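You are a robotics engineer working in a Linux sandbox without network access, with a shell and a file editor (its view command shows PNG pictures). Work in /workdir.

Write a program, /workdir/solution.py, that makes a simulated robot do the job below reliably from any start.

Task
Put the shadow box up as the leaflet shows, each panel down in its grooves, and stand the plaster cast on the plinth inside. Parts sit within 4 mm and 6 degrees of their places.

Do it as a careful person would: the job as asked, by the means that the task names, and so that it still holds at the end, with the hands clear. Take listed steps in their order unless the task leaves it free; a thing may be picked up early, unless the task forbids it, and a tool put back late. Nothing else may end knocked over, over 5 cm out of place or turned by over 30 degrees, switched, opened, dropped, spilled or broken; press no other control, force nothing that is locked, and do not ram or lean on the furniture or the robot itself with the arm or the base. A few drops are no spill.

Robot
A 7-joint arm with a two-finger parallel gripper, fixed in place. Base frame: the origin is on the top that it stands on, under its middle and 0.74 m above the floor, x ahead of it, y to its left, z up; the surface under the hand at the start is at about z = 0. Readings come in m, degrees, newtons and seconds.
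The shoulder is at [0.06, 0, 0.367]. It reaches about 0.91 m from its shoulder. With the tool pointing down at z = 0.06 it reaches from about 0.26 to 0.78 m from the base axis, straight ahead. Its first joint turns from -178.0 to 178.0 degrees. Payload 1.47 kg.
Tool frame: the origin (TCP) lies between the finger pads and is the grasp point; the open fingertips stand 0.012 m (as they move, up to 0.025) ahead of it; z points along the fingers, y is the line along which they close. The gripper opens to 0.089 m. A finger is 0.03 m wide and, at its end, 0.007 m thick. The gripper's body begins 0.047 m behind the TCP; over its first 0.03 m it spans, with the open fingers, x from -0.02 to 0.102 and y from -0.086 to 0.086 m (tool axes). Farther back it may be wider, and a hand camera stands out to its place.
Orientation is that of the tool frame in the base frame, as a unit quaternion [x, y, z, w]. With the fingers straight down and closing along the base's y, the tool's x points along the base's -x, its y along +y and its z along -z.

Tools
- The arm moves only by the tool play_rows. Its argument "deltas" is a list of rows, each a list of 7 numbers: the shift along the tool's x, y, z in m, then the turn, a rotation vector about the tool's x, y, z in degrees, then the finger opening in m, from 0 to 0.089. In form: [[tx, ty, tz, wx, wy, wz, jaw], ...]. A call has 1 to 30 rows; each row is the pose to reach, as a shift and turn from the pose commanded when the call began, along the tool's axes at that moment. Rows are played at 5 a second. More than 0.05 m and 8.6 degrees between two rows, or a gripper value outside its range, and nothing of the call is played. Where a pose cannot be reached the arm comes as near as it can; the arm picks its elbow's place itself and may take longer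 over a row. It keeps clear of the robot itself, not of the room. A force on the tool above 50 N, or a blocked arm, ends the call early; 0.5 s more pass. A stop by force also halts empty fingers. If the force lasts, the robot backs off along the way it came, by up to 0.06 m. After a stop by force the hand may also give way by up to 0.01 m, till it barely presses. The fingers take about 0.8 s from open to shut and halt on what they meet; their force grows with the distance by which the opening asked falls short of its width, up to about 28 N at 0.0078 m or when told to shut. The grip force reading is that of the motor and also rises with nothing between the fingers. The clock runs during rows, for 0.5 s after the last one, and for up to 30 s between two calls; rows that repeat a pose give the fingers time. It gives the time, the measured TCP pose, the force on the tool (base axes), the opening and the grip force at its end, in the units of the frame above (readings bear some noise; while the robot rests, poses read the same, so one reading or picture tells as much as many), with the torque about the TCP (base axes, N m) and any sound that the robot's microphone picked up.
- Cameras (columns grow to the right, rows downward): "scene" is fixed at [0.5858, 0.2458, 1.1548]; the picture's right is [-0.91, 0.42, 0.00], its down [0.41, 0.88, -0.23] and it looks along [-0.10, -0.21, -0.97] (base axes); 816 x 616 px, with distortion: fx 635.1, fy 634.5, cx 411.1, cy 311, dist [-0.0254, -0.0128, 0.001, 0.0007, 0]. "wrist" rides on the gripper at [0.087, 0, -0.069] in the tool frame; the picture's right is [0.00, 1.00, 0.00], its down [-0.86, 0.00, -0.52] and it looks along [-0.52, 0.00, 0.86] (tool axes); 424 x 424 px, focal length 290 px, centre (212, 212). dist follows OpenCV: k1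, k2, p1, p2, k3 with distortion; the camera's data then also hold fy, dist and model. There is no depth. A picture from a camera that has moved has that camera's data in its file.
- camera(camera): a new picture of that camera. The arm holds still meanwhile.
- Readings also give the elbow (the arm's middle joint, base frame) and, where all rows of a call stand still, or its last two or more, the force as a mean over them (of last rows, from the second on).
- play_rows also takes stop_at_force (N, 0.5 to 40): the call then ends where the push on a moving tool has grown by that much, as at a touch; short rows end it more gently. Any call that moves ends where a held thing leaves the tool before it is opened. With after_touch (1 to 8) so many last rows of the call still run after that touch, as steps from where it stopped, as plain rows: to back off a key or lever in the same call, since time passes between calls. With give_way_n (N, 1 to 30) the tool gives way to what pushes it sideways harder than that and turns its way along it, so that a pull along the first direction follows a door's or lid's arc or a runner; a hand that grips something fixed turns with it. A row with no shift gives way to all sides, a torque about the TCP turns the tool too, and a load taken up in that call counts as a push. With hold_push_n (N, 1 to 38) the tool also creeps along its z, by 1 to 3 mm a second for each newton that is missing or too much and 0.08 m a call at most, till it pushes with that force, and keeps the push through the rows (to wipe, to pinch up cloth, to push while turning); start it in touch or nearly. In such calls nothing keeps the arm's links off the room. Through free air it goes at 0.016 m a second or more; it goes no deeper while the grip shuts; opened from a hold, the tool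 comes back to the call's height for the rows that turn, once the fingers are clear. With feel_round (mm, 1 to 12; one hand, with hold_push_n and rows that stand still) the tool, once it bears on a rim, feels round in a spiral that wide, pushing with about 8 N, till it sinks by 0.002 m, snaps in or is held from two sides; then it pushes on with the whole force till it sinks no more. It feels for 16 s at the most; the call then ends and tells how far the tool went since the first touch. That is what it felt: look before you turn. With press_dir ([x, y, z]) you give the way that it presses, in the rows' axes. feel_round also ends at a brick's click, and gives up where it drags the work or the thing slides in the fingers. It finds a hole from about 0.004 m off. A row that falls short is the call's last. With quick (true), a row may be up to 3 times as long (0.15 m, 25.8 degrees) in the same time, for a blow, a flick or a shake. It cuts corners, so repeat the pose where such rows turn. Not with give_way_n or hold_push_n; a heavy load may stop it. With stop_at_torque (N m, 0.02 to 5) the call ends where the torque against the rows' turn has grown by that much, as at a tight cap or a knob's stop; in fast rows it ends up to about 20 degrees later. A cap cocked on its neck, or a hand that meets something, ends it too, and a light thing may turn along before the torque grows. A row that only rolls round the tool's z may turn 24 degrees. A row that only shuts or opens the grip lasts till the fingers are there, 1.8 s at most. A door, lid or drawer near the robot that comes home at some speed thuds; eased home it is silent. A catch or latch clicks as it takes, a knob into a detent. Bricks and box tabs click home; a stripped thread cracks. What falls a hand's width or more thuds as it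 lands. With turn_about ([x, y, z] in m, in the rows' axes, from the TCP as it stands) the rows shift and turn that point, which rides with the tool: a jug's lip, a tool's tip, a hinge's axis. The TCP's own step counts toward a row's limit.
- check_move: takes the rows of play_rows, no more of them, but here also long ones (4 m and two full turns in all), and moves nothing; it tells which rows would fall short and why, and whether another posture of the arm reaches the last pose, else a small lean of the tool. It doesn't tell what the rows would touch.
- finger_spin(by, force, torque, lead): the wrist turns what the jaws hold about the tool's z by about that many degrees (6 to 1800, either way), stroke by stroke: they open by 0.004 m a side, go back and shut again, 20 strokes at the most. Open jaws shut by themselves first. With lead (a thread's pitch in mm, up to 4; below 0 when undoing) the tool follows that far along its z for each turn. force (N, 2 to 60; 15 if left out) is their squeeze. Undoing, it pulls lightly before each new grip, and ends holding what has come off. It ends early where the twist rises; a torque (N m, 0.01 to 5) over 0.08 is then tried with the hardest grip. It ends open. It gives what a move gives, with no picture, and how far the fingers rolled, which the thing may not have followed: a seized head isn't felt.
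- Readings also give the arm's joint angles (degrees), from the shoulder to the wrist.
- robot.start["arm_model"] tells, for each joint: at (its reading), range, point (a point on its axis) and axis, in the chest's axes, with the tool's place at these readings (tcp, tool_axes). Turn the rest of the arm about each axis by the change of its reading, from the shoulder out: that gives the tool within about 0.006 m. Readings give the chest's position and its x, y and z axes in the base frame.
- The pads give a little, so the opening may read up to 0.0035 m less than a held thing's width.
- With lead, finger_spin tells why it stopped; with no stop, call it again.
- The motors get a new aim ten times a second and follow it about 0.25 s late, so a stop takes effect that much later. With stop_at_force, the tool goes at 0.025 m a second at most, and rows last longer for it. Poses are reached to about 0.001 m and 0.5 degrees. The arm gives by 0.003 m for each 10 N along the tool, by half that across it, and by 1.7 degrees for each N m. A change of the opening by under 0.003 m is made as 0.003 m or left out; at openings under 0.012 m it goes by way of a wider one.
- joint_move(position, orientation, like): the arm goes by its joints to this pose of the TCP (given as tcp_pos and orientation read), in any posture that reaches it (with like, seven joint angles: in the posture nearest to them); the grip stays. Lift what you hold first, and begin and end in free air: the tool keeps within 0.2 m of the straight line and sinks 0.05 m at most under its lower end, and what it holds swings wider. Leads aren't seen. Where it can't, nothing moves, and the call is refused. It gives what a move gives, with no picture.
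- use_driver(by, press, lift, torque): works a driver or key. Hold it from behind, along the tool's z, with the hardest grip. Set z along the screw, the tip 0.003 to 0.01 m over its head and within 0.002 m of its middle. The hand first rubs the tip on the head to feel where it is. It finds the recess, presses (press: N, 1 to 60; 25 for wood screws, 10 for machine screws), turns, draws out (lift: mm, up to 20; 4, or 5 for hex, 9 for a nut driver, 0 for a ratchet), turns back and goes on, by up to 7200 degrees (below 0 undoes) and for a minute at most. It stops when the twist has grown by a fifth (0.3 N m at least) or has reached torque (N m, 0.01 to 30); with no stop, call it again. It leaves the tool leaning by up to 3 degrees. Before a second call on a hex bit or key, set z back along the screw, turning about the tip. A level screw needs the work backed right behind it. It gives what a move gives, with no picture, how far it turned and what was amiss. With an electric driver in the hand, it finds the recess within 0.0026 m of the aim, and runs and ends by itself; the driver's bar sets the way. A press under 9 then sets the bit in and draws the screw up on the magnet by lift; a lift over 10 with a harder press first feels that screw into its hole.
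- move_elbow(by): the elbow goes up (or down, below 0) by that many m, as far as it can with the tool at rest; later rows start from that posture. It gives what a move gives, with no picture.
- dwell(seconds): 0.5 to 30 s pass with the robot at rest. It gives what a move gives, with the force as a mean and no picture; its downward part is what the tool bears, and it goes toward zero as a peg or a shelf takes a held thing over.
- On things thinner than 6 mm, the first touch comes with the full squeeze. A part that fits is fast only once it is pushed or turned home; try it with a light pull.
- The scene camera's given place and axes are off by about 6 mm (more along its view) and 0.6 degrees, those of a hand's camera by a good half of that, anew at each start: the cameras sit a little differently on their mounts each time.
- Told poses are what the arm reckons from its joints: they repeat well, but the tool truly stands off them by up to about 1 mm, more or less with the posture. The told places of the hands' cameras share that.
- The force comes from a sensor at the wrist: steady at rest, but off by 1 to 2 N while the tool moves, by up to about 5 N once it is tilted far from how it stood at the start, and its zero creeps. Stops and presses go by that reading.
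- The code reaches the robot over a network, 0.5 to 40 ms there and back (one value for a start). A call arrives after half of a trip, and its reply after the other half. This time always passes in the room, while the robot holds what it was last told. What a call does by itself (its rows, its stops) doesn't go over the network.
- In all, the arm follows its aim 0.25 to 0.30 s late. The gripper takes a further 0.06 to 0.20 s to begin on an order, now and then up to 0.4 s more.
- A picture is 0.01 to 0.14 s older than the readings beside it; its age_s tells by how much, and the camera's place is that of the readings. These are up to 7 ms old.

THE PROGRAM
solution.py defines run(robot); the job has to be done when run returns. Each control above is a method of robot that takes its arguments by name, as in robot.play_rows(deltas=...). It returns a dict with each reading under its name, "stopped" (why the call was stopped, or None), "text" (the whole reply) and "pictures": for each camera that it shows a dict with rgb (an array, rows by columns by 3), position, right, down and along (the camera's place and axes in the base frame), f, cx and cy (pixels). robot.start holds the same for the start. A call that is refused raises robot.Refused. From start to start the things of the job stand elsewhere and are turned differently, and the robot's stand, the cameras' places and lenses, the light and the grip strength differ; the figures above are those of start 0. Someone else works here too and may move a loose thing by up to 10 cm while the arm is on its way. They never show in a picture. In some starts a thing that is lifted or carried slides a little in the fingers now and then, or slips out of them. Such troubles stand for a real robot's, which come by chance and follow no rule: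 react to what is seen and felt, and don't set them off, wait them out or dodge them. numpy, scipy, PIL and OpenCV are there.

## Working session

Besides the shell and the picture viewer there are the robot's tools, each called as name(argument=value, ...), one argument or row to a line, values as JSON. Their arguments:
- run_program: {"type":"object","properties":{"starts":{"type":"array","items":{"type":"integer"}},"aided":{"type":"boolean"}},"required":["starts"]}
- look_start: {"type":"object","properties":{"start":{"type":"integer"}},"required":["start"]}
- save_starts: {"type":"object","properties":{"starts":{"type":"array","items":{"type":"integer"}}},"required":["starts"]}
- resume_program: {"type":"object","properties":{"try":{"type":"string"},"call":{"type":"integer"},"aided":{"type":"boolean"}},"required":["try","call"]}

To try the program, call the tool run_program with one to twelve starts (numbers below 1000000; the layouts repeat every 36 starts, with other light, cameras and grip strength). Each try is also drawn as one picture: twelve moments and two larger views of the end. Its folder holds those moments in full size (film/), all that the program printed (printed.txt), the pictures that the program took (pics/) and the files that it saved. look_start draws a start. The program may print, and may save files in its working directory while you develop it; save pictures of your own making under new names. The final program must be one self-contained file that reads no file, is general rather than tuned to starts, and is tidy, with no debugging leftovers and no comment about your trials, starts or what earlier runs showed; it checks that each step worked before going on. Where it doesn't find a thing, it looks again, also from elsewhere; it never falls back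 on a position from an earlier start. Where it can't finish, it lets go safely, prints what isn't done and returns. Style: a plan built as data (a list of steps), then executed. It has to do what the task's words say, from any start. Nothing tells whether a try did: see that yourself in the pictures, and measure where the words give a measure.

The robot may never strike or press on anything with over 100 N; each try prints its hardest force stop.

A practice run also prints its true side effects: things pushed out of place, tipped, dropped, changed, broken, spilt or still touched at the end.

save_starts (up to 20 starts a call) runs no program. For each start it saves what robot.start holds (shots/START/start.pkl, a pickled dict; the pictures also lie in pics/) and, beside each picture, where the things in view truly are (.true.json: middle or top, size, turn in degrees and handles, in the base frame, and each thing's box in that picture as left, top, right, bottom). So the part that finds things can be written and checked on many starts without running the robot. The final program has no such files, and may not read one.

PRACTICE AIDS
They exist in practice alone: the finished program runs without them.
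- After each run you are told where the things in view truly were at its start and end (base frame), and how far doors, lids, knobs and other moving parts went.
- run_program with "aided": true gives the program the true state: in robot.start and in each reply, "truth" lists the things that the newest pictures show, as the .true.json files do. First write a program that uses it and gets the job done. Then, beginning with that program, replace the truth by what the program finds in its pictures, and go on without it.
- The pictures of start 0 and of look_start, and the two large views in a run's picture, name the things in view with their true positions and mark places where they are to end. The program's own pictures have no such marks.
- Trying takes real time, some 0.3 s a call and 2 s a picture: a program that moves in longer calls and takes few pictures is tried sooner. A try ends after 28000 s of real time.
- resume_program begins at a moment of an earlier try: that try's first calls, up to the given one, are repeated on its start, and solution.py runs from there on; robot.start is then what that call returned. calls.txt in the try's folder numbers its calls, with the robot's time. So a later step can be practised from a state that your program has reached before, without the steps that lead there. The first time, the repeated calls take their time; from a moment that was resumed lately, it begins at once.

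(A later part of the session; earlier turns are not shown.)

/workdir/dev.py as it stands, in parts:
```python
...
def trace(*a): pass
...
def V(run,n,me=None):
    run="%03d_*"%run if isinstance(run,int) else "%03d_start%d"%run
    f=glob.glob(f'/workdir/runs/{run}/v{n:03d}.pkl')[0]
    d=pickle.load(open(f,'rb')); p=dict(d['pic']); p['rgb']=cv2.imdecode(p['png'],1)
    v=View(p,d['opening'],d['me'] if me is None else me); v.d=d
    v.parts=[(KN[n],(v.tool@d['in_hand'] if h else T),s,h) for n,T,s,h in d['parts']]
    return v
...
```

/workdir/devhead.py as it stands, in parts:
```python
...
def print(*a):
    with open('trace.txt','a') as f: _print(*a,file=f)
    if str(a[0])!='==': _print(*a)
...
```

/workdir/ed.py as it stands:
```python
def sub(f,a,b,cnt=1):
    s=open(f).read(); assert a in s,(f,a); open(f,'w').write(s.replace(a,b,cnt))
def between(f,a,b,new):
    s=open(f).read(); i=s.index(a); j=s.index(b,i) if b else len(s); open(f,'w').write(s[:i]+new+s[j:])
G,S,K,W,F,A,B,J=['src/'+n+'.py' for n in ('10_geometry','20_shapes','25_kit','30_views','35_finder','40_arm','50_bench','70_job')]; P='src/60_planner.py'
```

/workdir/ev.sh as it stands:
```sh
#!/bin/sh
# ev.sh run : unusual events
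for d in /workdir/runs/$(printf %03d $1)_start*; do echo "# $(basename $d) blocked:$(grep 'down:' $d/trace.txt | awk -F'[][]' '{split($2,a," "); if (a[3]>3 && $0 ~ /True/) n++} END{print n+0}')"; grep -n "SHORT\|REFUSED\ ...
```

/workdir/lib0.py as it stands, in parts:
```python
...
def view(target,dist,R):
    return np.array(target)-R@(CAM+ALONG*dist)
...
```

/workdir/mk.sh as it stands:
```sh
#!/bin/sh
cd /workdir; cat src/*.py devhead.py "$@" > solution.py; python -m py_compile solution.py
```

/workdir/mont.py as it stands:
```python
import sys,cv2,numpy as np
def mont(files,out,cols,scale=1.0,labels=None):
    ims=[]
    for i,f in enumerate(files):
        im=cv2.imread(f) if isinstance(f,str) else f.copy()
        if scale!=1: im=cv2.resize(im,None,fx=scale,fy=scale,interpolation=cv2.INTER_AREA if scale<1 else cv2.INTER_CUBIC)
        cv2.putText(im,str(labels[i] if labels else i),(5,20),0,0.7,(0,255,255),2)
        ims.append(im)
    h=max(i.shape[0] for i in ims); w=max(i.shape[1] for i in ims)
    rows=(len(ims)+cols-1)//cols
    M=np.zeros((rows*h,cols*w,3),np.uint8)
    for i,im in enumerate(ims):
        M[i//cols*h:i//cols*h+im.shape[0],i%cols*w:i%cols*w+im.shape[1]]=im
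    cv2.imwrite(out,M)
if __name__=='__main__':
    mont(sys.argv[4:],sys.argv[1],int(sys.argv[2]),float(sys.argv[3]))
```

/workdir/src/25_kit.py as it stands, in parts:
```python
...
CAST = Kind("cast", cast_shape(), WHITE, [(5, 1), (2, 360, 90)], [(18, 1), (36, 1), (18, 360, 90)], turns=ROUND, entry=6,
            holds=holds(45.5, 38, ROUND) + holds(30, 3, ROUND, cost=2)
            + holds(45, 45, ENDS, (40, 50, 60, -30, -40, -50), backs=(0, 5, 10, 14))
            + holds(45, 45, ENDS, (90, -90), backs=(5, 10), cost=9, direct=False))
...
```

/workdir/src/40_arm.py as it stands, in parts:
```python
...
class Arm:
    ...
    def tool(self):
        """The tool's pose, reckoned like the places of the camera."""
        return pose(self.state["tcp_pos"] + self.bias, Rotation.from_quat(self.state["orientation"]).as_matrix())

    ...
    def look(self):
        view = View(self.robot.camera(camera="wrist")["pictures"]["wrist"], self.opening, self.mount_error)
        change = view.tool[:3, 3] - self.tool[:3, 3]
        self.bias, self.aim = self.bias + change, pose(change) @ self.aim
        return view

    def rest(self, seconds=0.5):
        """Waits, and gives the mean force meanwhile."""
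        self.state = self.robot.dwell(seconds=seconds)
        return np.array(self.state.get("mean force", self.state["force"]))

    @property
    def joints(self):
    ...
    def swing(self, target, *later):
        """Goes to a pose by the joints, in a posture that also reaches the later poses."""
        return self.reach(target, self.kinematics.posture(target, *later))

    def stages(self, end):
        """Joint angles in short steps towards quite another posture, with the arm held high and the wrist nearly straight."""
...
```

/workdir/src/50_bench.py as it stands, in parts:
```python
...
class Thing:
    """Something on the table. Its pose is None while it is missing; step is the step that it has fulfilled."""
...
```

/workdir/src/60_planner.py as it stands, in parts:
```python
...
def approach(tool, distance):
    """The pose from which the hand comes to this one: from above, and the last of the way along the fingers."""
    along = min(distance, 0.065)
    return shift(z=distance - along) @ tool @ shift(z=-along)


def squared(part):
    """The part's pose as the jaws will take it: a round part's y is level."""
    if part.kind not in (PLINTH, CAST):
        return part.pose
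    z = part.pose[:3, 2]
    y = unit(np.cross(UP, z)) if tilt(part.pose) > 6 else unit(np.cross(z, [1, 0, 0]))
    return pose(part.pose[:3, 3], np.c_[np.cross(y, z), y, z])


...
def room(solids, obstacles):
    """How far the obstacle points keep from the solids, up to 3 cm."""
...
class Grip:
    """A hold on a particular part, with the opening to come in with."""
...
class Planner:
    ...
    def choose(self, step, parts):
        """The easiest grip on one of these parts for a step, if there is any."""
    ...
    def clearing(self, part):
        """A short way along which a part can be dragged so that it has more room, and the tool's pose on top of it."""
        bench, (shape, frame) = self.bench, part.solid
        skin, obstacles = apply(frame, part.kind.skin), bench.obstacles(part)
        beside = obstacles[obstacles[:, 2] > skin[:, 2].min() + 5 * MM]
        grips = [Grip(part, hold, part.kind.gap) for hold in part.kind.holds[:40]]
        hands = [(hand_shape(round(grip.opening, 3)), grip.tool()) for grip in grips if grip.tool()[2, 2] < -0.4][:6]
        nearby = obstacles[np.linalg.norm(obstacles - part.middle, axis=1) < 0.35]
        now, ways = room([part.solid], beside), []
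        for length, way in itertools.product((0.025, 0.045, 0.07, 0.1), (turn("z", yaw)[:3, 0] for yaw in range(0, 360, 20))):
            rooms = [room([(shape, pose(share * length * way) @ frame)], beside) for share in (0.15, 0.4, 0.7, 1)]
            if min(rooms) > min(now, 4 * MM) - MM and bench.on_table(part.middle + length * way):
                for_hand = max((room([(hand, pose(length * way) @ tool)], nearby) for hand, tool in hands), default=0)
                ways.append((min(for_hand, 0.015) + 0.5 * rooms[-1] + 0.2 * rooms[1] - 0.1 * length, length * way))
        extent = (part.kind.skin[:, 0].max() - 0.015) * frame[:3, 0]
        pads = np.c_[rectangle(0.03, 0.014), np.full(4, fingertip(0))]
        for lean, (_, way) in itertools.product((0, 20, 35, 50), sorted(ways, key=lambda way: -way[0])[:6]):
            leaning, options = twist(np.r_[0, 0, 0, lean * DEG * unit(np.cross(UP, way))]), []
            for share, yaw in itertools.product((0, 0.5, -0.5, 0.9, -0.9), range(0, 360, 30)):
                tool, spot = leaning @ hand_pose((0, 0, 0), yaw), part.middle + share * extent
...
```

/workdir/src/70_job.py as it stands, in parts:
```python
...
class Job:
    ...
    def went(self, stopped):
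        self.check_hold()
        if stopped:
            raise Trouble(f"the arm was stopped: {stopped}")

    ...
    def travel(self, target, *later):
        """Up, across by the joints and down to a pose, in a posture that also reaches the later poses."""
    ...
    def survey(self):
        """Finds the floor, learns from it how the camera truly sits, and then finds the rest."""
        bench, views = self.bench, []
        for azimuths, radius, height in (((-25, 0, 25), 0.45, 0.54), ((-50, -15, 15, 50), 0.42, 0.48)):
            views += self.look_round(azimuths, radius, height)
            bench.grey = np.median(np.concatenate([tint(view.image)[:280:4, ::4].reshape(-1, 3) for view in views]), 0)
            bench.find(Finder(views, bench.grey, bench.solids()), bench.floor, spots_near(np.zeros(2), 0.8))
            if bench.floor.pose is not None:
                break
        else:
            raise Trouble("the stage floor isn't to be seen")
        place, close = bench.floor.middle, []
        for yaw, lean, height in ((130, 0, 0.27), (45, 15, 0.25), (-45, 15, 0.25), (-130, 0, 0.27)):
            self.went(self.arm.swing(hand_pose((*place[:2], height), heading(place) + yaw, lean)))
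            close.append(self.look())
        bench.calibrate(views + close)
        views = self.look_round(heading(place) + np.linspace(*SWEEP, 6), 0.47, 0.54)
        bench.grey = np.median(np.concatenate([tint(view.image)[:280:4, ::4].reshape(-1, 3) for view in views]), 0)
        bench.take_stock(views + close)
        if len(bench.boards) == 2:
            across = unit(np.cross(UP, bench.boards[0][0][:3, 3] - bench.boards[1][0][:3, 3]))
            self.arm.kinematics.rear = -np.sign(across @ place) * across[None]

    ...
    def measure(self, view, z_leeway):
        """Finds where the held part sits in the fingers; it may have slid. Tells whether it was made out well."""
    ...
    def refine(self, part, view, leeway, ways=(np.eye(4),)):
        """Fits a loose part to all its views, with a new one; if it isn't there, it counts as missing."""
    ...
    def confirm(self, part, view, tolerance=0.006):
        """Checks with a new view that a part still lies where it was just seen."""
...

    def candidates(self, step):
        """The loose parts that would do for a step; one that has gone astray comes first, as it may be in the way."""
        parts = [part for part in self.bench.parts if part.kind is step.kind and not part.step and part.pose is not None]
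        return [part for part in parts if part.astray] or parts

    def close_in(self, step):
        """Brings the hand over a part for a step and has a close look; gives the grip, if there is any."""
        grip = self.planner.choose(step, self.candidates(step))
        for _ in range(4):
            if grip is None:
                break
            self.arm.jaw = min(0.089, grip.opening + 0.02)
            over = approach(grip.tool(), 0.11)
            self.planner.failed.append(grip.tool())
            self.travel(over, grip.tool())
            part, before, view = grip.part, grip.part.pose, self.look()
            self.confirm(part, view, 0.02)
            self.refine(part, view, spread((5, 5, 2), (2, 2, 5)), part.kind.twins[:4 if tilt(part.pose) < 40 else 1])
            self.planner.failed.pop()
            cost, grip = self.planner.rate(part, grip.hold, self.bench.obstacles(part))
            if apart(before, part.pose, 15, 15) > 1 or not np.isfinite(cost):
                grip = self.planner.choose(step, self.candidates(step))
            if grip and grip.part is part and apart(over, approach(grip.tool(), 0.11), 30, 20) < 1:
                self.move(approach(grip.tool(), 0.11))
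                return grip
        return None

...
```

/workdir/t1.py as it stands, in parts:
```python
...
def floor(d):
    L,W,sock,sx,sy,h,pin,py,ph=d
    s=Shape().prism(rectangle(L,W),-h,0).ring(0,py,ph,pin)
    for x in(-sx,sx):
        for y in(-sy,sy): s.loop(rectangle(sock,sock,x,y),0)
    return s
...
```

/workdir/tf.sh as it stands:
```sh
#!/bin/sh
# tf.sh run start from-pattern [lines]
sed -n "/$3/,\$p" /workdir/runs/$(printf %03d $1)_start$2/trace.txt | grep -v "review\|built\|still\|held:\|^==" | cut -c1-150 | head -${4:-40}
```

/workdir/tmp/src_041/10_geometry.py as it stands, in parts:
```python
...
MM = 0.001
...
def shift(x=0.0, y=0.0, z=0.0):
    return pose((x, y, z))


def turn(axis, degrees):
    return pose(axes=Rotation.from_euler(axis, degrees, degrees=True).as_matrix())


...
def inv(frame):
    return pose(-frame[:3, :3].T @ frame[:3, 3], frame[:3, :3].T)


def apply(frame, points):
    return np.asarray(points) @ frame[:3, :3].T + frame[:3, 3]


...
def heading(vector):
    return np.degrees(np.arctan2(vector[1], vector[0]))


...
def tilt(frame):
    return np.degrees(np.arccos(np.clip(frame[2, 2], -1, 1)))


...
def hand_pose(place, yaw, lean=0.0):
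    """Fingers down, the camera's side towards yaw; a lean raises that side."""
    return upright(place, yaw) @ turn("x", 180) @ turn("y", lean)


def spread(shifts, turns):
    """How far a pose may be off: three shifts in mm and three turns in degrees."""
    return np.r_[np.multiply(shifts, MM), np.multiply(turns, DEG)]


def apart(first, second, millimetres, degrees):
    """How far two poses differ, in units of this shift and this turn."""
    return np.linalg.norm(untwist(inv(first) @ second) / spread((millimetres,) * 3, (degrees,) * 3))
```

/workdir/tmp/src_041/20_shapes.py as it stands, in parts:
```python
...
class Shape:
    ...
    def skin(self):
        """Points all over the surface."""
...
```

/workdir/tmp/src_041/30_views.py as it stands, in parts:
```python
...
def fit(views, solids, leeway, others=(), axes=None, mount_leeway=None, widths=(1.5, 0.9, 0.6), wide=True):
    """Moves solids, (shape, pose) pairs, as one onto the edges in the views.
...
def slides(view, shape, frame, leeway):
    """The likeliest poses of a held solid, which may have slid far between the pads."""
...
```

```bash
cd /workdir; export OMP_NUM_THREADS=1 OPENBLAS_NUM_THREADS=1; python - <<'EOF'
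from ed import *
between(J,'''        part = self.held
        result = fit([view], [part.solid], spread((2, 0.7, z_leeway)''','''        part.pose, self.in_hand = result.pose, inv(view.tool)''','''        part, gripped = self.held, view.tool @ inv(self.grip.hold.on_part)
        result = fit([view], [part.solid], spread((2, 0.7, z_leeway), (0.5, 1.5, 0.5)), axes=view.tool)
        trace("held", result, inv(view.tool) @ result.move @ view.tool)
        starts = slides(view, part.kind.shape, shift(z=-0.014) @ gripped, spread((26, 0.6, 26), (0.4, 8 if part.kind is CAST else 4, 0.5)))
        starts += [shift(z=-sag * MM) @ gripped for sag in range(7, 42, 7)]
        ways = [fit([view], [(part.kind.shape, start)], spread((2, 0.7, 3), (0.5, 1.5, 0.5)), axes=view.tool) for start in (part.pose, *starts)]
        doubt = max(3, 0.15 * max(result.score, ways[0].score))
        trace("ways", round(result.score), [round(way.score) for way in ways])
        result = max((result, *ways), key=lambda way: way.score - doubt * (apart(way.pose, result.pose, 5, 4) > 1))
        trace("slid", result, inv(view.tool) @ result.pose @ inv(self.in_hand), round(result.score))
''')
EOF
cat > t9.py <<'EOF'
# replay measure() on stored views; error against truth
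from dev import *
import dev,re,time
def held_views(run,s):
    t=open('/workdir/runs/%03d_start%d/trace.txt'%(run,s)).read()
    return [int(m) for m in re.findall(r' v(\d+) slid:',t)]
out=[]
for a in sys.argv[1:]:
  for d in sorted(glob.glob('/workdir/runs/%03d_start*'%int(a))):
    s=int(d.split('start')[-1]); run=int(a); lastk=None
    if not os.path.exists(d+'/trace.txt'): continue
    for n in held_views(run,s):
        v=V((run,s),n); T=v.d['truth']
        if not T: continue
        k=[p[0] for p in v.parts if p[3]][0]
        class X: pass
        j=Job.__new__(Job); p=Thing(k,v.tool@v.d['in_hand']); j.in_hand=v.d['in_hand']
        if lastk is None or lastk[0] is not k or n>lastk[1]+1: hold=min(k.holds,key=lambda h:apart(inv(h.on_part),j.in_hand,10,10))
        lastk=k,n
        j.grip=Grip(p,hold,0.008); L=[]; dev.trace=lambda *a:L.append(a)
        j.measure(v,0.5 if k is CAST else 2)
        c=apply(p.pose,(k.skin.max(0)+k.skin.min(0))/2); t=min(T,key=lambda t:np.linalg.norm(c-t['centre'])); e=(apply(inv(v.tool),t['centre'])-apply(inv(v.tool),c))/MM
        W=[l for l in L if l[0]=='ways'][0]
        if np.linalg.norm(e)>4 or max(W[2][7:])>max(W[1],*W[2][:7])+1: print(run,s,n,k.name,e,W[1:],flush=True)
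        out.append(np.linalg.norm(e))
print(len(out),np.percentile(out,[50,90,99]))
EOF
timeout 570 python t9.py 46
```

```text
46 262 39 back panel [-0.53 -0.53 -4.76] (39, [40, 29, 27, 40, 45, 40, 34, 43, 44, 20, 24, 23])
46 282 29 end post [ 1.19 -1.36 -0.12] (0, [-5, -8, -8, -10, 1, -6, -3, 7, 10, 28, 29, 29])
46 282 30 end post [ 1.75 -1.88 -1.32] (3, [3, -8, -5, -4, -11, -5, 0, 7, 9, 28, 29, 29])
46 282 31 end post [ 1.8  -1.69  0.1 ] (6, [6, -5, -5, -7, -13, -9, 6, 3, 10, 27, 27, 28])
46 282 32 end post [ 0.84 -1.39 -0.26] (4, [6, -5, 1, 8, -1, 1, -5, 8, 9, 29, 29, 29])
46 282 33 end post [ 1.17 -1.48 -0.67] (5, [5, -4, -6, -10, -4, -8, -8, 12, 8, 27, 28, 28])
46 282 34 end post [ 1.91 -1.87 -1.43] (5, [6, -4, -8, -6, -10, -11, -11, 11, 11, 28, 30, 30])
46 282 35 end post [ 1.98 -2.07 -1.19] (4, [4, -3, 4, 8, 3, -5, 4, 10, 10, 26, 26, 27])
46 282 36 end post [ 1.1  -1.19 -0.73] (9, [9, -6, -13, -5, -8, -7, -10, 9, 15, 10, 28, 4])
46 282 37 end post [ 1.23 -1.51 -0.  ] (5, [7, -6, -4, 11, -9, -2, -6, 34, 34, -2, 1, 2])
46 282 38 end post [ 1.39 -1.95 -0.13] (3, [12, 0, -5, 1, -3, -7, -9, 33, 32, -2, -2, 0])
46 282 39 end post [ 1.14 -1.39 -0.8 ] (10, [10, -2, -4, 5, -7, -11, -10, 32, 32, -1, 0, 1])
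46 282 40 end post [ 1.53 -1.33 -0.82] (7, [6, -8, 3, 2, -6, -6, -2, 32, 32, -2, 2, 2])
46 282 67 back panel [-3.78 -0.2  -3.58] (47, [47, 47, 47, 39, 37, 46, 13, 48, 48, 24, 16, 20])
46 282 75 white panel [-4.94 -0.27 -2.49] (44, [44, 42, 42, 49, 42, 42, 38, 47, 40, 39, 36, 28])
44 [1.94 2.99 5.4 ]
```

```bash
cd /workdir; export OMP_NUM_THREADS=1 OPENBLAS_NUM_THREADS=1; timeout 570 python t9.py 44 45
```

```text
44 245 105 roof shade [-20.93  -1.2    0.16] (44, [44, 43, 43, 42, 44, 30, 31, 44, 43, -40, -73, -83])
44 246 44 back panel [-0.41 -1.48  0.18] (10, [16, 5, 3, 4, 22, 3, 6, 43, 57, 58, 58, 56])
44 246 49 red panel [-1.05 -0.44 -4.98] (46, [47, 48, 46, 38, 45, 34, 4, 48, 48, 27, 29, 21])
44 246 53 white panel [-3.61 -1.6   1.14] (38, [37, 39, 41, 41, 42, 37, 24, 36, 34, 34, 32, 20])
44 246 54 white panel [-4.09 -2.12  1.11] (37, [36, 41, 35, 40, 39, 33, 33, 39, 33, 30, 25, 13])
44 246 55 white panel [-4.52 -0.97  2.65] (12, [10, 16, 24, 26, 29, 6, 3, 9, 16, 10, 6, -7])
44 246 56 white panel [-3.82 -1.63  4.54] (-2, [0, 45, 43, 37, 46, 34, 41, 36, 33, 28, 20, 21])
129 [1.17 2.18 5.92]
```

```bash
cd /workdir; sed -n '/== roof/,$p' runs/044_start245/trace.txt | cut -c1-150 | head -50
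```

```text
== roof shade
  t706 v91 choose: 0.0034 [ 25. 0. 11. 180. 0. 0.] 0.0720 True
  t713 v92 still: share 0.77 sup 223 [ 2.41 -0.05 -0.03 -0.07 0.23 0.11]
  t713 v92 pick: share 0.77 sup 223 [ 2.43 -0.03 -0.12 -0.41 0.29 0.11]
  t716 v93 still: share 0.76 sup 225 [-0.28 -0.1 0.07 -0.03 0.46 -0.02]
  t716 v93 pick: share 0.74 sup 449 [ 0.02 0.11 -0.1 -1.77 0.26 -0.01]
  t719 v94 still: share 0.78 sup 168 [-0.39 0.44 -0.41 0.01 -0.18 -0.01]
  t721 v94 grip: 0.0561 [-0.2, 0.2, -0.2]
  t722 v94 lift: 0.0561 0.5000
  t732 v95 TRUTH: roof shade [-0.1  -0.19 -0.41] 1
  t732 v95 held: share 0.78 sup 134 [ 0.3 -0.16 0.25 -0.05 0.27 -0.2 ]
  t732 v95 slid: share 0.78 sup 134 [ 0.31 0.11 0.23 0.67 0.26 -0.2 ] 51 51
  t732 v95 built: share 0.87 sup 104 [ 1.69 3.95 -0.01 -0. -0. 0.1 ]
  t740 v95 down: [-0.01 -0.55 -1.05] [-0.1, 0.3, 0.8] True
  t742 v96 pick: share 0.80 sup 238 [ 0.48 -0.45 0.15 0.06 0.1 -0.2 ]
== roof shade
  t742 v96 choose: 0.0009 [ 25. 0. 11. 180. 0. 0.] 0.0720 True
  t744 v97 still: share 0.77 sup 232 [-1. -0.21 -0.51 -0.02 0.04 -0.02]
  t744 v97 pick: share 0.72 sup 474 [ 0.03 -0.09 -0.19 -0.02 0.15 -0.01]
  t747 v98 still: share 0.81 sup 211 [-1.12 0.3 -0.55 0.02 -0.05 -0.02]
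  t747 v98 pick: share 0.70 sup 680 [-1.06 0.1 -0.44 0.48 -0.1 0.01]
  t750 v99 still: share 0.83 sup 155 [ 0.39 -0.04 -0.02 -0.04 -0.08 0.01]
  t752 v99 grip: 0.0561 [0.0, -0.2, 0.7]
  t754 v99 lift: 0.0561 0.2000
  t755 v100 TRUTH: roof shade [ 0.28  0.05 -0.32] 0
  t755 v100 held: share 0.79 sup 133 [-0.17 0.03 0.02 0.14 0.12 -0.14]
  t755 v100 slid: share 0.79 sup 133 [-0.18 0.02 0.03 0.1 0.12 -0.14] 51 52
  t755 v100 built: share 0.89 sup 97 [ 1.06 3.98 -0.02 -0. -0. 0.1 ]
  t761 v100 down: [-0.36  0.13  9.43] [0.1, 0.0, 1.3] True
  t763 v101 TRUTH: roof shade [ 0.08 -0.33  0.55] 0
  t763 v101 held: share 0.69 sup 133 [ 0.05 0.07 0.43 0.4 -0.27 0.06]
  t763 v101 slid: share 0.79 sup 133 [ 0.06 0.44 0.8 1.25 -0.03 -0. ] 52 39
  t763 v101 built: share 0.88 sup 99 [ 1.34 3.68 -0.01 -0. -0. 0.07]
  t770 v101 down: [-0.18 -0.31 10.  ] [0.0, 0.3, 1.0] True
  t772 v102 TRUTH: roof shade [ 0.4  -0.15  0.12] 1
  t772 v102 held: share 0.73 sup 133 [-0.02 -0.02 0.15 0.02 -0.07 0.03]
  t772 v102 slid: share 0.81 sup 114 [21.46 -0.25 0.3 -0.52 -0.02 0.02] 47 45
  t772 v102 built: share 0.91 sup 89 [ 1.38 3.8 -0.01 -0. -0. 0.08]
  t778 v102 down: [ 0.49 -0.34 10.12] [0.0, 0.1, 0.4] True
  t779 v103 TRUTH: roof shade [ 0.12 -0.14  0.55] 1
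  t779 v103 held: share 0.75 sup 133 [ 0.03 0.03 0.17 0.06 -0. -0.01]
  t779 v103 slid: share 0.84 sup 113 [23.83 -0.65 0.41 -1.69 0.05 -0.01] 50 47
  t779 v103 built: share 0.92 sup 89 [ 1.93 3.59 -0.01 -0. -0. 0.11]
  t786 v103 down: [ 0.46 -0.23  9.9 ] [0.1, -0.2, 0.7] True
  t788 v104 TRUTH: roof shade [ 0.37 -1.07  0.52] 1
  t788 v104 held: share 0.72 sup 132 [ 0.05 0.03 0.28 0.18 -0.07 0.02]
  t788 v104 slid: share 0.83 sup 114 [21.03 -0.16 0.55 -0.34 0.04 -0. ] 49 42
  t788 v104 REPLAN: [21.27 -0.2 0.18 1.12 -0.06 0.13]
  t791 v105 TRUTH: roof shade [-20.93  -1.22   0.1 ] 1
  t791 v105 held: share 0.78 sup 114 [-0.01 -0.03 -0.04 -0.05 0.01 0.02]
```

```bash
cd /workdir; python - <<'EOF'
from ed import *
sub(J,'''        place, close = bench.floor.middle, []
        for yaw, lean, height in ((130, 0, 0.27), (45, 15, 0.25), (-45, 15, 0.25), (-130, 0, 0.27)):
            self.went(self.arm.swing(hand_pose((*place[:2], height), heading(place) + yaw, lean)))
            close.append(self.look())
''','''        place, close = bench.floor.middle, []
        for yaw, lean, height in ((130, 0, 0.27), (45, 15, 0.265), (-45, 15, 0.265), (-130, 0, 0.27)):
            with contextlib.suppress(Refusal):
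                self.travel(over(place, height, yaw, lean))
                close.append(self.look())
''')
sub(P,'''def squared(part):''','''def over(place, height, yaw, lean):
    """A pose for looking at a place from above, within the arm's easy reach; the yaw counts from the way out to it."""
    return turn("z", heading(place)) @ hand_pose((np.clip(np.hypot(*place[:2]), 0.35, 0.72), 0, height), yaw, lean)


def squared(part):''')
sub(J,'''        grip = self.planner.choose(step, self.candidates(step))
        for _ in range(4):
''','''        grip = self.planner.choose(step, self.candidates(step))
        if grip is None:
            self.inspect(self.candidates(step)[0])
            grip = self.planner.choose(step, self.candidates(step))
        for _ in range(4):
''')
sub(J,'''            over = approach(grip.tool(), 0.11)
            self.planner.failed.append(grip.tool())
            self.travel(over, grip.tool())''','''            above = approach(grip.tool(), 0.11)
            self.planner.failed.append(grip.tool())
            self.travel(above, grip.tool())''')
sub(J,"apart(over, approach","apart(above, approach")
sub(J,'''    def candidates(self, step):''','''    def inspect(self, part):
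        """Has a close look at a part from above."""
        self.arm.jaw = 0.089
        self.travel(over(part.middle, 0.27, 0, 20))
        view = self.look()
        self.confirm(part, view, 0.02)
        self.refine(part, view, spread((5, 5, 2), (2, 2, 5)))

    def candidates(self, step):''')
sub(P,'''        now, ways = room([part.solid], beside), []
''','''        now, ways = room([part.solid], beside), []
        tippy = tilt(frame) < 10 and np.ptp(skin[:, 2]) > 0.06
''')
sub(P,"if min(rooms) > min(now, 4 * MM) - MM and bench.on_table","if not tippy and min(rooms) > min(now, 4 * MM) - MM and bench.on_table")
sub(A,'''    def rest(self, seconds=0.5):
        """Waits, and gives the mean force meanwhile."""
        self.state = self.robot.dwell(seconds=seconds)
        return np.array(self.state.get("mean force", self.state["force"]))

''','')
EOF
grep -n "swing(" src/*.py; python - <<'EOF'
import sys; sys.path.insert(0,'/workdir')
from ed import *
import os; os.chdir('/workdir')
between(A,'    def swing(','    def stages(','')
EOF
./mk.sh; ls runs | tail -3
```

```text
src/40_arm.py:141:    def swing(self, target, *later):
046_start276
046_start282
046_start286
```

run_program(
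  starts=[312,322,318],
  aided=true,
)

```text
start 312: the program ran to its end; ended at 550 s after 314 calls; force stops 0; side effects: none; picture: runs/047_start312/film.png
truly, at the start (base frame, m): stage floor middle [0.279, -0.132, 0.014], turned 158.0 degrees; corner post middle [0.422, -0.566, 0.099], turned 93.0 degrees; corner post middle [0.292, -0.573, 0.099], turned 93.0 degrees; end post middle [0.357, -0.569, 0.099], turned 93.0 degrees; end post middle [0.227, -0.576, 0.099], turned 93.0 degrees; back panel middle [0.284, 0.248, 0.083], turned -177.0 degrees; side panel middle [0.289, 0.158, 0.083], turned -177.0 degrees; side panel middle [0.294, 0.068, 0.083], turned -177.0 degrees; tie rail middle [0.335, -0.519, 0.011], turned 0.0 degrees; tie rail middle [0.362, -0.438, 0.011], turned -1.0 degrees; roof shade middle [0.292, -0.378, 0.017], turned -177.0 degrees; turning plinth middle [0.427, 0.077, 0.017], turned 11.0 degrees; parts board middle [0.329, 0.162, 0.014], turned 93.0 degrees
truly, at the end (base frame, m): stage floor middle [0.28, -0.132, 0.014], turned 158.0 degrees; corner post middle [0.355, -0.24, 0.096], turned 158.0 degrees; corner post middle [0.151, -0.158, 0.096], turned 67.0 degrees; end post middle [0.409, -0.106, 0.096], turned -21.0 degrees; end post middle [0.205, -0.024, 0.096], turned -22.0 degrees; back panel middle [0.254, -0.199, 0.093], turned 158.0 degrees; side panel middle [0.382, -0.172, 0.093], turned 68.0 degrees; side panel middle [0.179, -0.09, 0.093], turned 68.0 degrees; tie rail middle [0.382, -0.173, 0.173], turned -112.0 degrees; tie rail middle [0.178, -0.091, 0.173], turned -112.0 degrees; roof shade middle [0.26, -0.184, 0.181], turned 158.0 degrees; turning plinth middle [0.284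, -0.121, 0.029], turned 65.0 degrees; plaster cast middle [0.284, -0.121, 0.08], turned 29.0 degrees; parts board middle [0.297, -0.468, 0.011], turned 93.0 degrees

start 322: the program ran to its end; ended at 499 s after 281 calls; force stops 0; side effects: none; picture: runs/047_start322/film.png
truly, at the start (base frame, m): stage floor middle [0.369, 0.082, 0.014], turned 67.0 degrees; corner post middle [0.789, -0.157, 0.099], turned 121.0 degrees; corner post middle [0.678, -0.224, 0.099], turned 121.0 degrees; end post middle [0.733, -0.19, 0.099], turned 121.0 degrees; end post middle [0.622, -0.257, 0.099], turned 121.0 degrees; back panel middle [0.095, 0.373, 0.083], turned -139.0 degrees; side panel middle [0.154, 0.305, 0.083], turned -139.0 degrees; side panel middle [0.214, 0.237, 0.083], turned -139.0 degrees; tie rail middle [0.615, -0.2, 0.011], turned 30.0 degrees; tie rail middle [0.668, -0.122, 0.011], turned -148.0 degrees; roof shade middle [0.586, -0.052, 0.017], turned -149.0 degrees; turning plinth middle [0.349, 0.352, 0.017], turned 117.0 degrees; plaster cast middle [0.077, 0.302, 0.052], turned 36.0 degrees; leaflet middle [0.375, -0.351, 0.133], turned 129.0 degrees; parts board middle [0.633, -0.13, 0.011], turned 121.0 degrees
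truly, at the end (base frame, m): stage floor middle [0.369, 0.082, 0.014], turned 67.0 degrees; corner post middle [0.346, 0.212, 0.096], turned -23.0 degrees; corner post middle [0.259, 0.01, 0.096], turned 66.0 degrees; end post middle [0.479, 0.155, 0.096], turned -114.0 degrees; end post middle [0.391, -0.047, 0.096], turned -114.0 degrees; back panel middle [0.303, 0.111, 0.093], turned -113.0 degrees; side panel middle [0.326, -0.019, 0.093], turned 156.0 degrees; side panel middle [0.413, 0.183, 0.093], turned -23.0 degrees; tie rail middle [0.413, 0.183, 0.173], turned 157.0 degrees; tie rail middle [0.325, -0.019, 0.173], turned 157.0 degrees; roof shade middle [0.318, 0.104, 0.181], turned 67.0 degrees; turning plinth middle [0.379, 0.077, 0.029], turned -11.0 degrees; plaster cast middle [0.379, 0.077, 0.08], turned 133.0 degrees; parts board middle [0.183, 0.333, 0.014], turned 131.0 degrees

start 318: the program ran to its end; ended at 580 s after 333 calls; force stops 0; side effects: none; picture: runs/047_start318/film.png
truly, at the start (base frame, m): stage floor middle [0.329, 0.128, 0.014], turned -131.0 degrees; corner post middle [0.72, -0.088, 0.099], turned 132.0 degrees; corner post middle [0.623, -0.175, 0.099], turned 132.0 degrees; end post middle [0.671, -0.132, 0.099], turned 132.0 degrees; end post middle [0.574, -0.218, 0.099], turned 132.0 degrees; back panel middle [0.041, 0.406, 0.083], turned -136.0 degrees; side panel middle [0.104, 0.342, 0.083], turned -136.0 degrees; side panel middle [0.167, 0.277, 0.083], turned -136.0 degrees; tie rail middle [0.526, -0.256, 0.011], turned 145.0 degrees; tie rail middle [0.627, -0.026, 0.011], turned -160.0 degrees; roof shade middle [0.501, -0.023, 0.017], turned -138.0 degrees; turning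 plinth middle [0.293, 0.417, 0.017], turned -144.0 degrees; plaster cast middle [0.175, 0.451, 0.052], turned 131.0 degrees; parts board middle [0.131, 0.371, 0.014], turned 134.0 degrees
truly, at the end (base frame, m): stage floor middle [0.329, 0.128, 0.014], turned -131.0 degrees; corner post middle [0.456, 0.165, 0.096], turned -131.0 degrees; corner post middle [0.311, -0.002, 0.096], turned 139.0 degrees; end post middle [0.347, 0.258, 0.096], turned 49.0 degrees; end post middle [0.203, 0.093, 0.096], turned 49.0 degrees; back panel middle [0.384, 0.082, 0.093], turned -131.0 degrees; side panel middle [0.401, 0.212, 0.093], turned 139.0 degrees; side panel middle [0.257, 0.046, 0.093], turned 139.0 degrees; tie rail middle [0.257, 0.045, 0.173], turned -41.0 degrees; tie rail middle [0.402, 0.211, 0.173], turned 139.0 degrees; roof shade middle [0.372, 0.092, 0.181], turned -131.0 degrees; turning plinth middle [0.32, 0.136, 0.029], turned -155.0 degrees; plaster cast middle [0.32, 0.135, 0.08], turned 139.0 degrees; parts board middle [0.561, -0.09, 0.011], turned 132.0 degrees
back left post: the corner post slipped out of the fingers
```

```bash
cd /workdir; ./ev.sh 47 150; ./tf.sh 47 318 "back left post" 30
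```

```text
# 047_start312 blocked:0
1:  t1 v-1 unwind: [  82.6   57.8 -116.3  121.7   49.4   92.2  132.4] [-30.54 -40.44   0.3  130.88   3.94  54.73  -6.54]
172:  t400 v49 unwind: [ 12.1 -46.3   1.3 151.    2.7  74.9   9. ] [ -71.42  -29.26   21.99  138.7  -168.66  -69.11 -124.26]
182:  t430 v51 unwind: [ -66.4  -31.5   16.5  154.5 -169.8  -56.3 -126. ] [-61.99  25.08  -0.    93.09  -0.02  61.82 -61.94]
207:  t490 v59 unwind: [-52.1  16.6  -2.  105.3   0.3  58.3 -53.2] [-10.57 -32.49 -21.28 154.44 166.85 -56.95 -89.66]
217:  t511 v61 unwind: [ -5.2 -34.9 -23.4 152.7 165.  -60.6 -85.4] [-55.51   1.38  -0.02 125.16  -0.16  53.53 -58.11]
# 047_start318 blocked:3
38:  t96 v14 LOST: time_s: 96.0; tcp_pos: [0.4563, 0.1647, 0.2071]; orientation: [0.937, -0.349, 0.001, -0.001]; force: [0.3, 0.6, 0.2]; wrist_torque:
39:back left post: the corner post slipped out of the fingers
215:  t439 v56 SLID: True [ 4.42 0.68 40.48 0.18 1.64 0.11]
# 047_start322 blocked:0
  t47 v12 choose: 0.0025 [ 0. 0. -20. 127.28 127.28 0. ] 0.0400 True
  t83 v13 pick: share 0.88 sup 77 [-0.44 1.01 0.8 0.51 -0.72 -0.62]
  t85 v14 pick: share 0.85 sup 188 [ 0.18 -0.19 -0.17 0.26 0.07 -0.15]
  t91 v14 grip: 0.0240 [0.2, 0.0, 0.4]
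  t92 v14 lift: 0.0240 0.8000
  t96 v14 LOST: time_s: 96.0; tcp_pos: [0.4563, 0.1647, 0.2071]; orientation: [0.937, -0.349, 0.001, -0.001]; force: [0.3, 0.6, 0.2]; wrist_torque: [-
back left post: the corner post slipped out of the fingers
  t103 v17 find: corner post 0.7609 [503.67 119.67 165.6 0.45 0.82 30.27]
  t103 v17    fit: share 0.87 sup 123 [ 503.12 120. 164.46 0.13 0.22 -148.99]
  t103 v17 choose: 0.0030 [ 0. 0. -20. 127.28 127.28 0. ] 0.0400 True
  t111 v18 pick: share 0.86 sup 202 [ 0.3 0.05 -0.06 0.12 0.03 -0.14]
  t114 v19 pick: share 0.82 sup 332 [ 0.09 -0.02 0.29 0.12 -0.03 0.4 ]
  t120 v19 grip: 0.0240 [0.2, 0.3, 0.4]
  t122 v19 lift: 0.0240 1.0000
  t123 v20 TRUTH: corner post [ 0.76 -0.09 -0.16] 0
  t123 v20 ways: 38 [38, 38, 7, 7, 5, 1, -3, 38, 17, 16, 16, 16]
  t123 v20 slid: share 0.78 sup 100 [-0.14 0.06 0.09 -0.01 0.08 -0.15] 38
  t130 v20 down: [ 0.01  0.   -0.06] [0.1, 0.0, 0.4] True
  t134 v21 pick: share 0.83 sup 89 [-0.06 -0.38 -0.14 0.32 0.06 0.24]
  t134 v21 choose: 1.0523 [ 0. 0. -20. 179.01 0. 18.82] 0.0400 True
  t140 v22 pick: share 0.77 sup 64 [ -0.42 -0.14 -0.99 0.14 -0.9 -89.33]
  t140 v22 choose: 1.0436 [ 0. 0. -20. -120.95 -120.95 -12.71] 0.0400 True
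  t144 v23 pick: share 0.77 sup 152 [ 0.01 0.53 1.06 0.01 -0.01 -0.43]
  t149 v23 grip: 0.0240 [0.5, 0.4, -0.2]
  t151 v23 lift: 0.0240 0.1000
  t155 v24 TRUTH: corner post [ 0.57 -1.1  -0.51] 1
  t155 v24 ways: 38 [38, 14, -5, -10, 14, -18, 6, 38, 5, 9, 10, 11]
  t155 v24 slid: share 0.83 sup 88 [-0.51 0.22 0.15 0.1 -0.05 0.19] 38
  t162 v24 down: [ 0.64  0.42 -0.71] [1.2, 0.8, -0.3] True
  t165 v25 pick: share 0.83 sup 74 [0.17 0.51 0.08 0.08 0.09 0. ]
```

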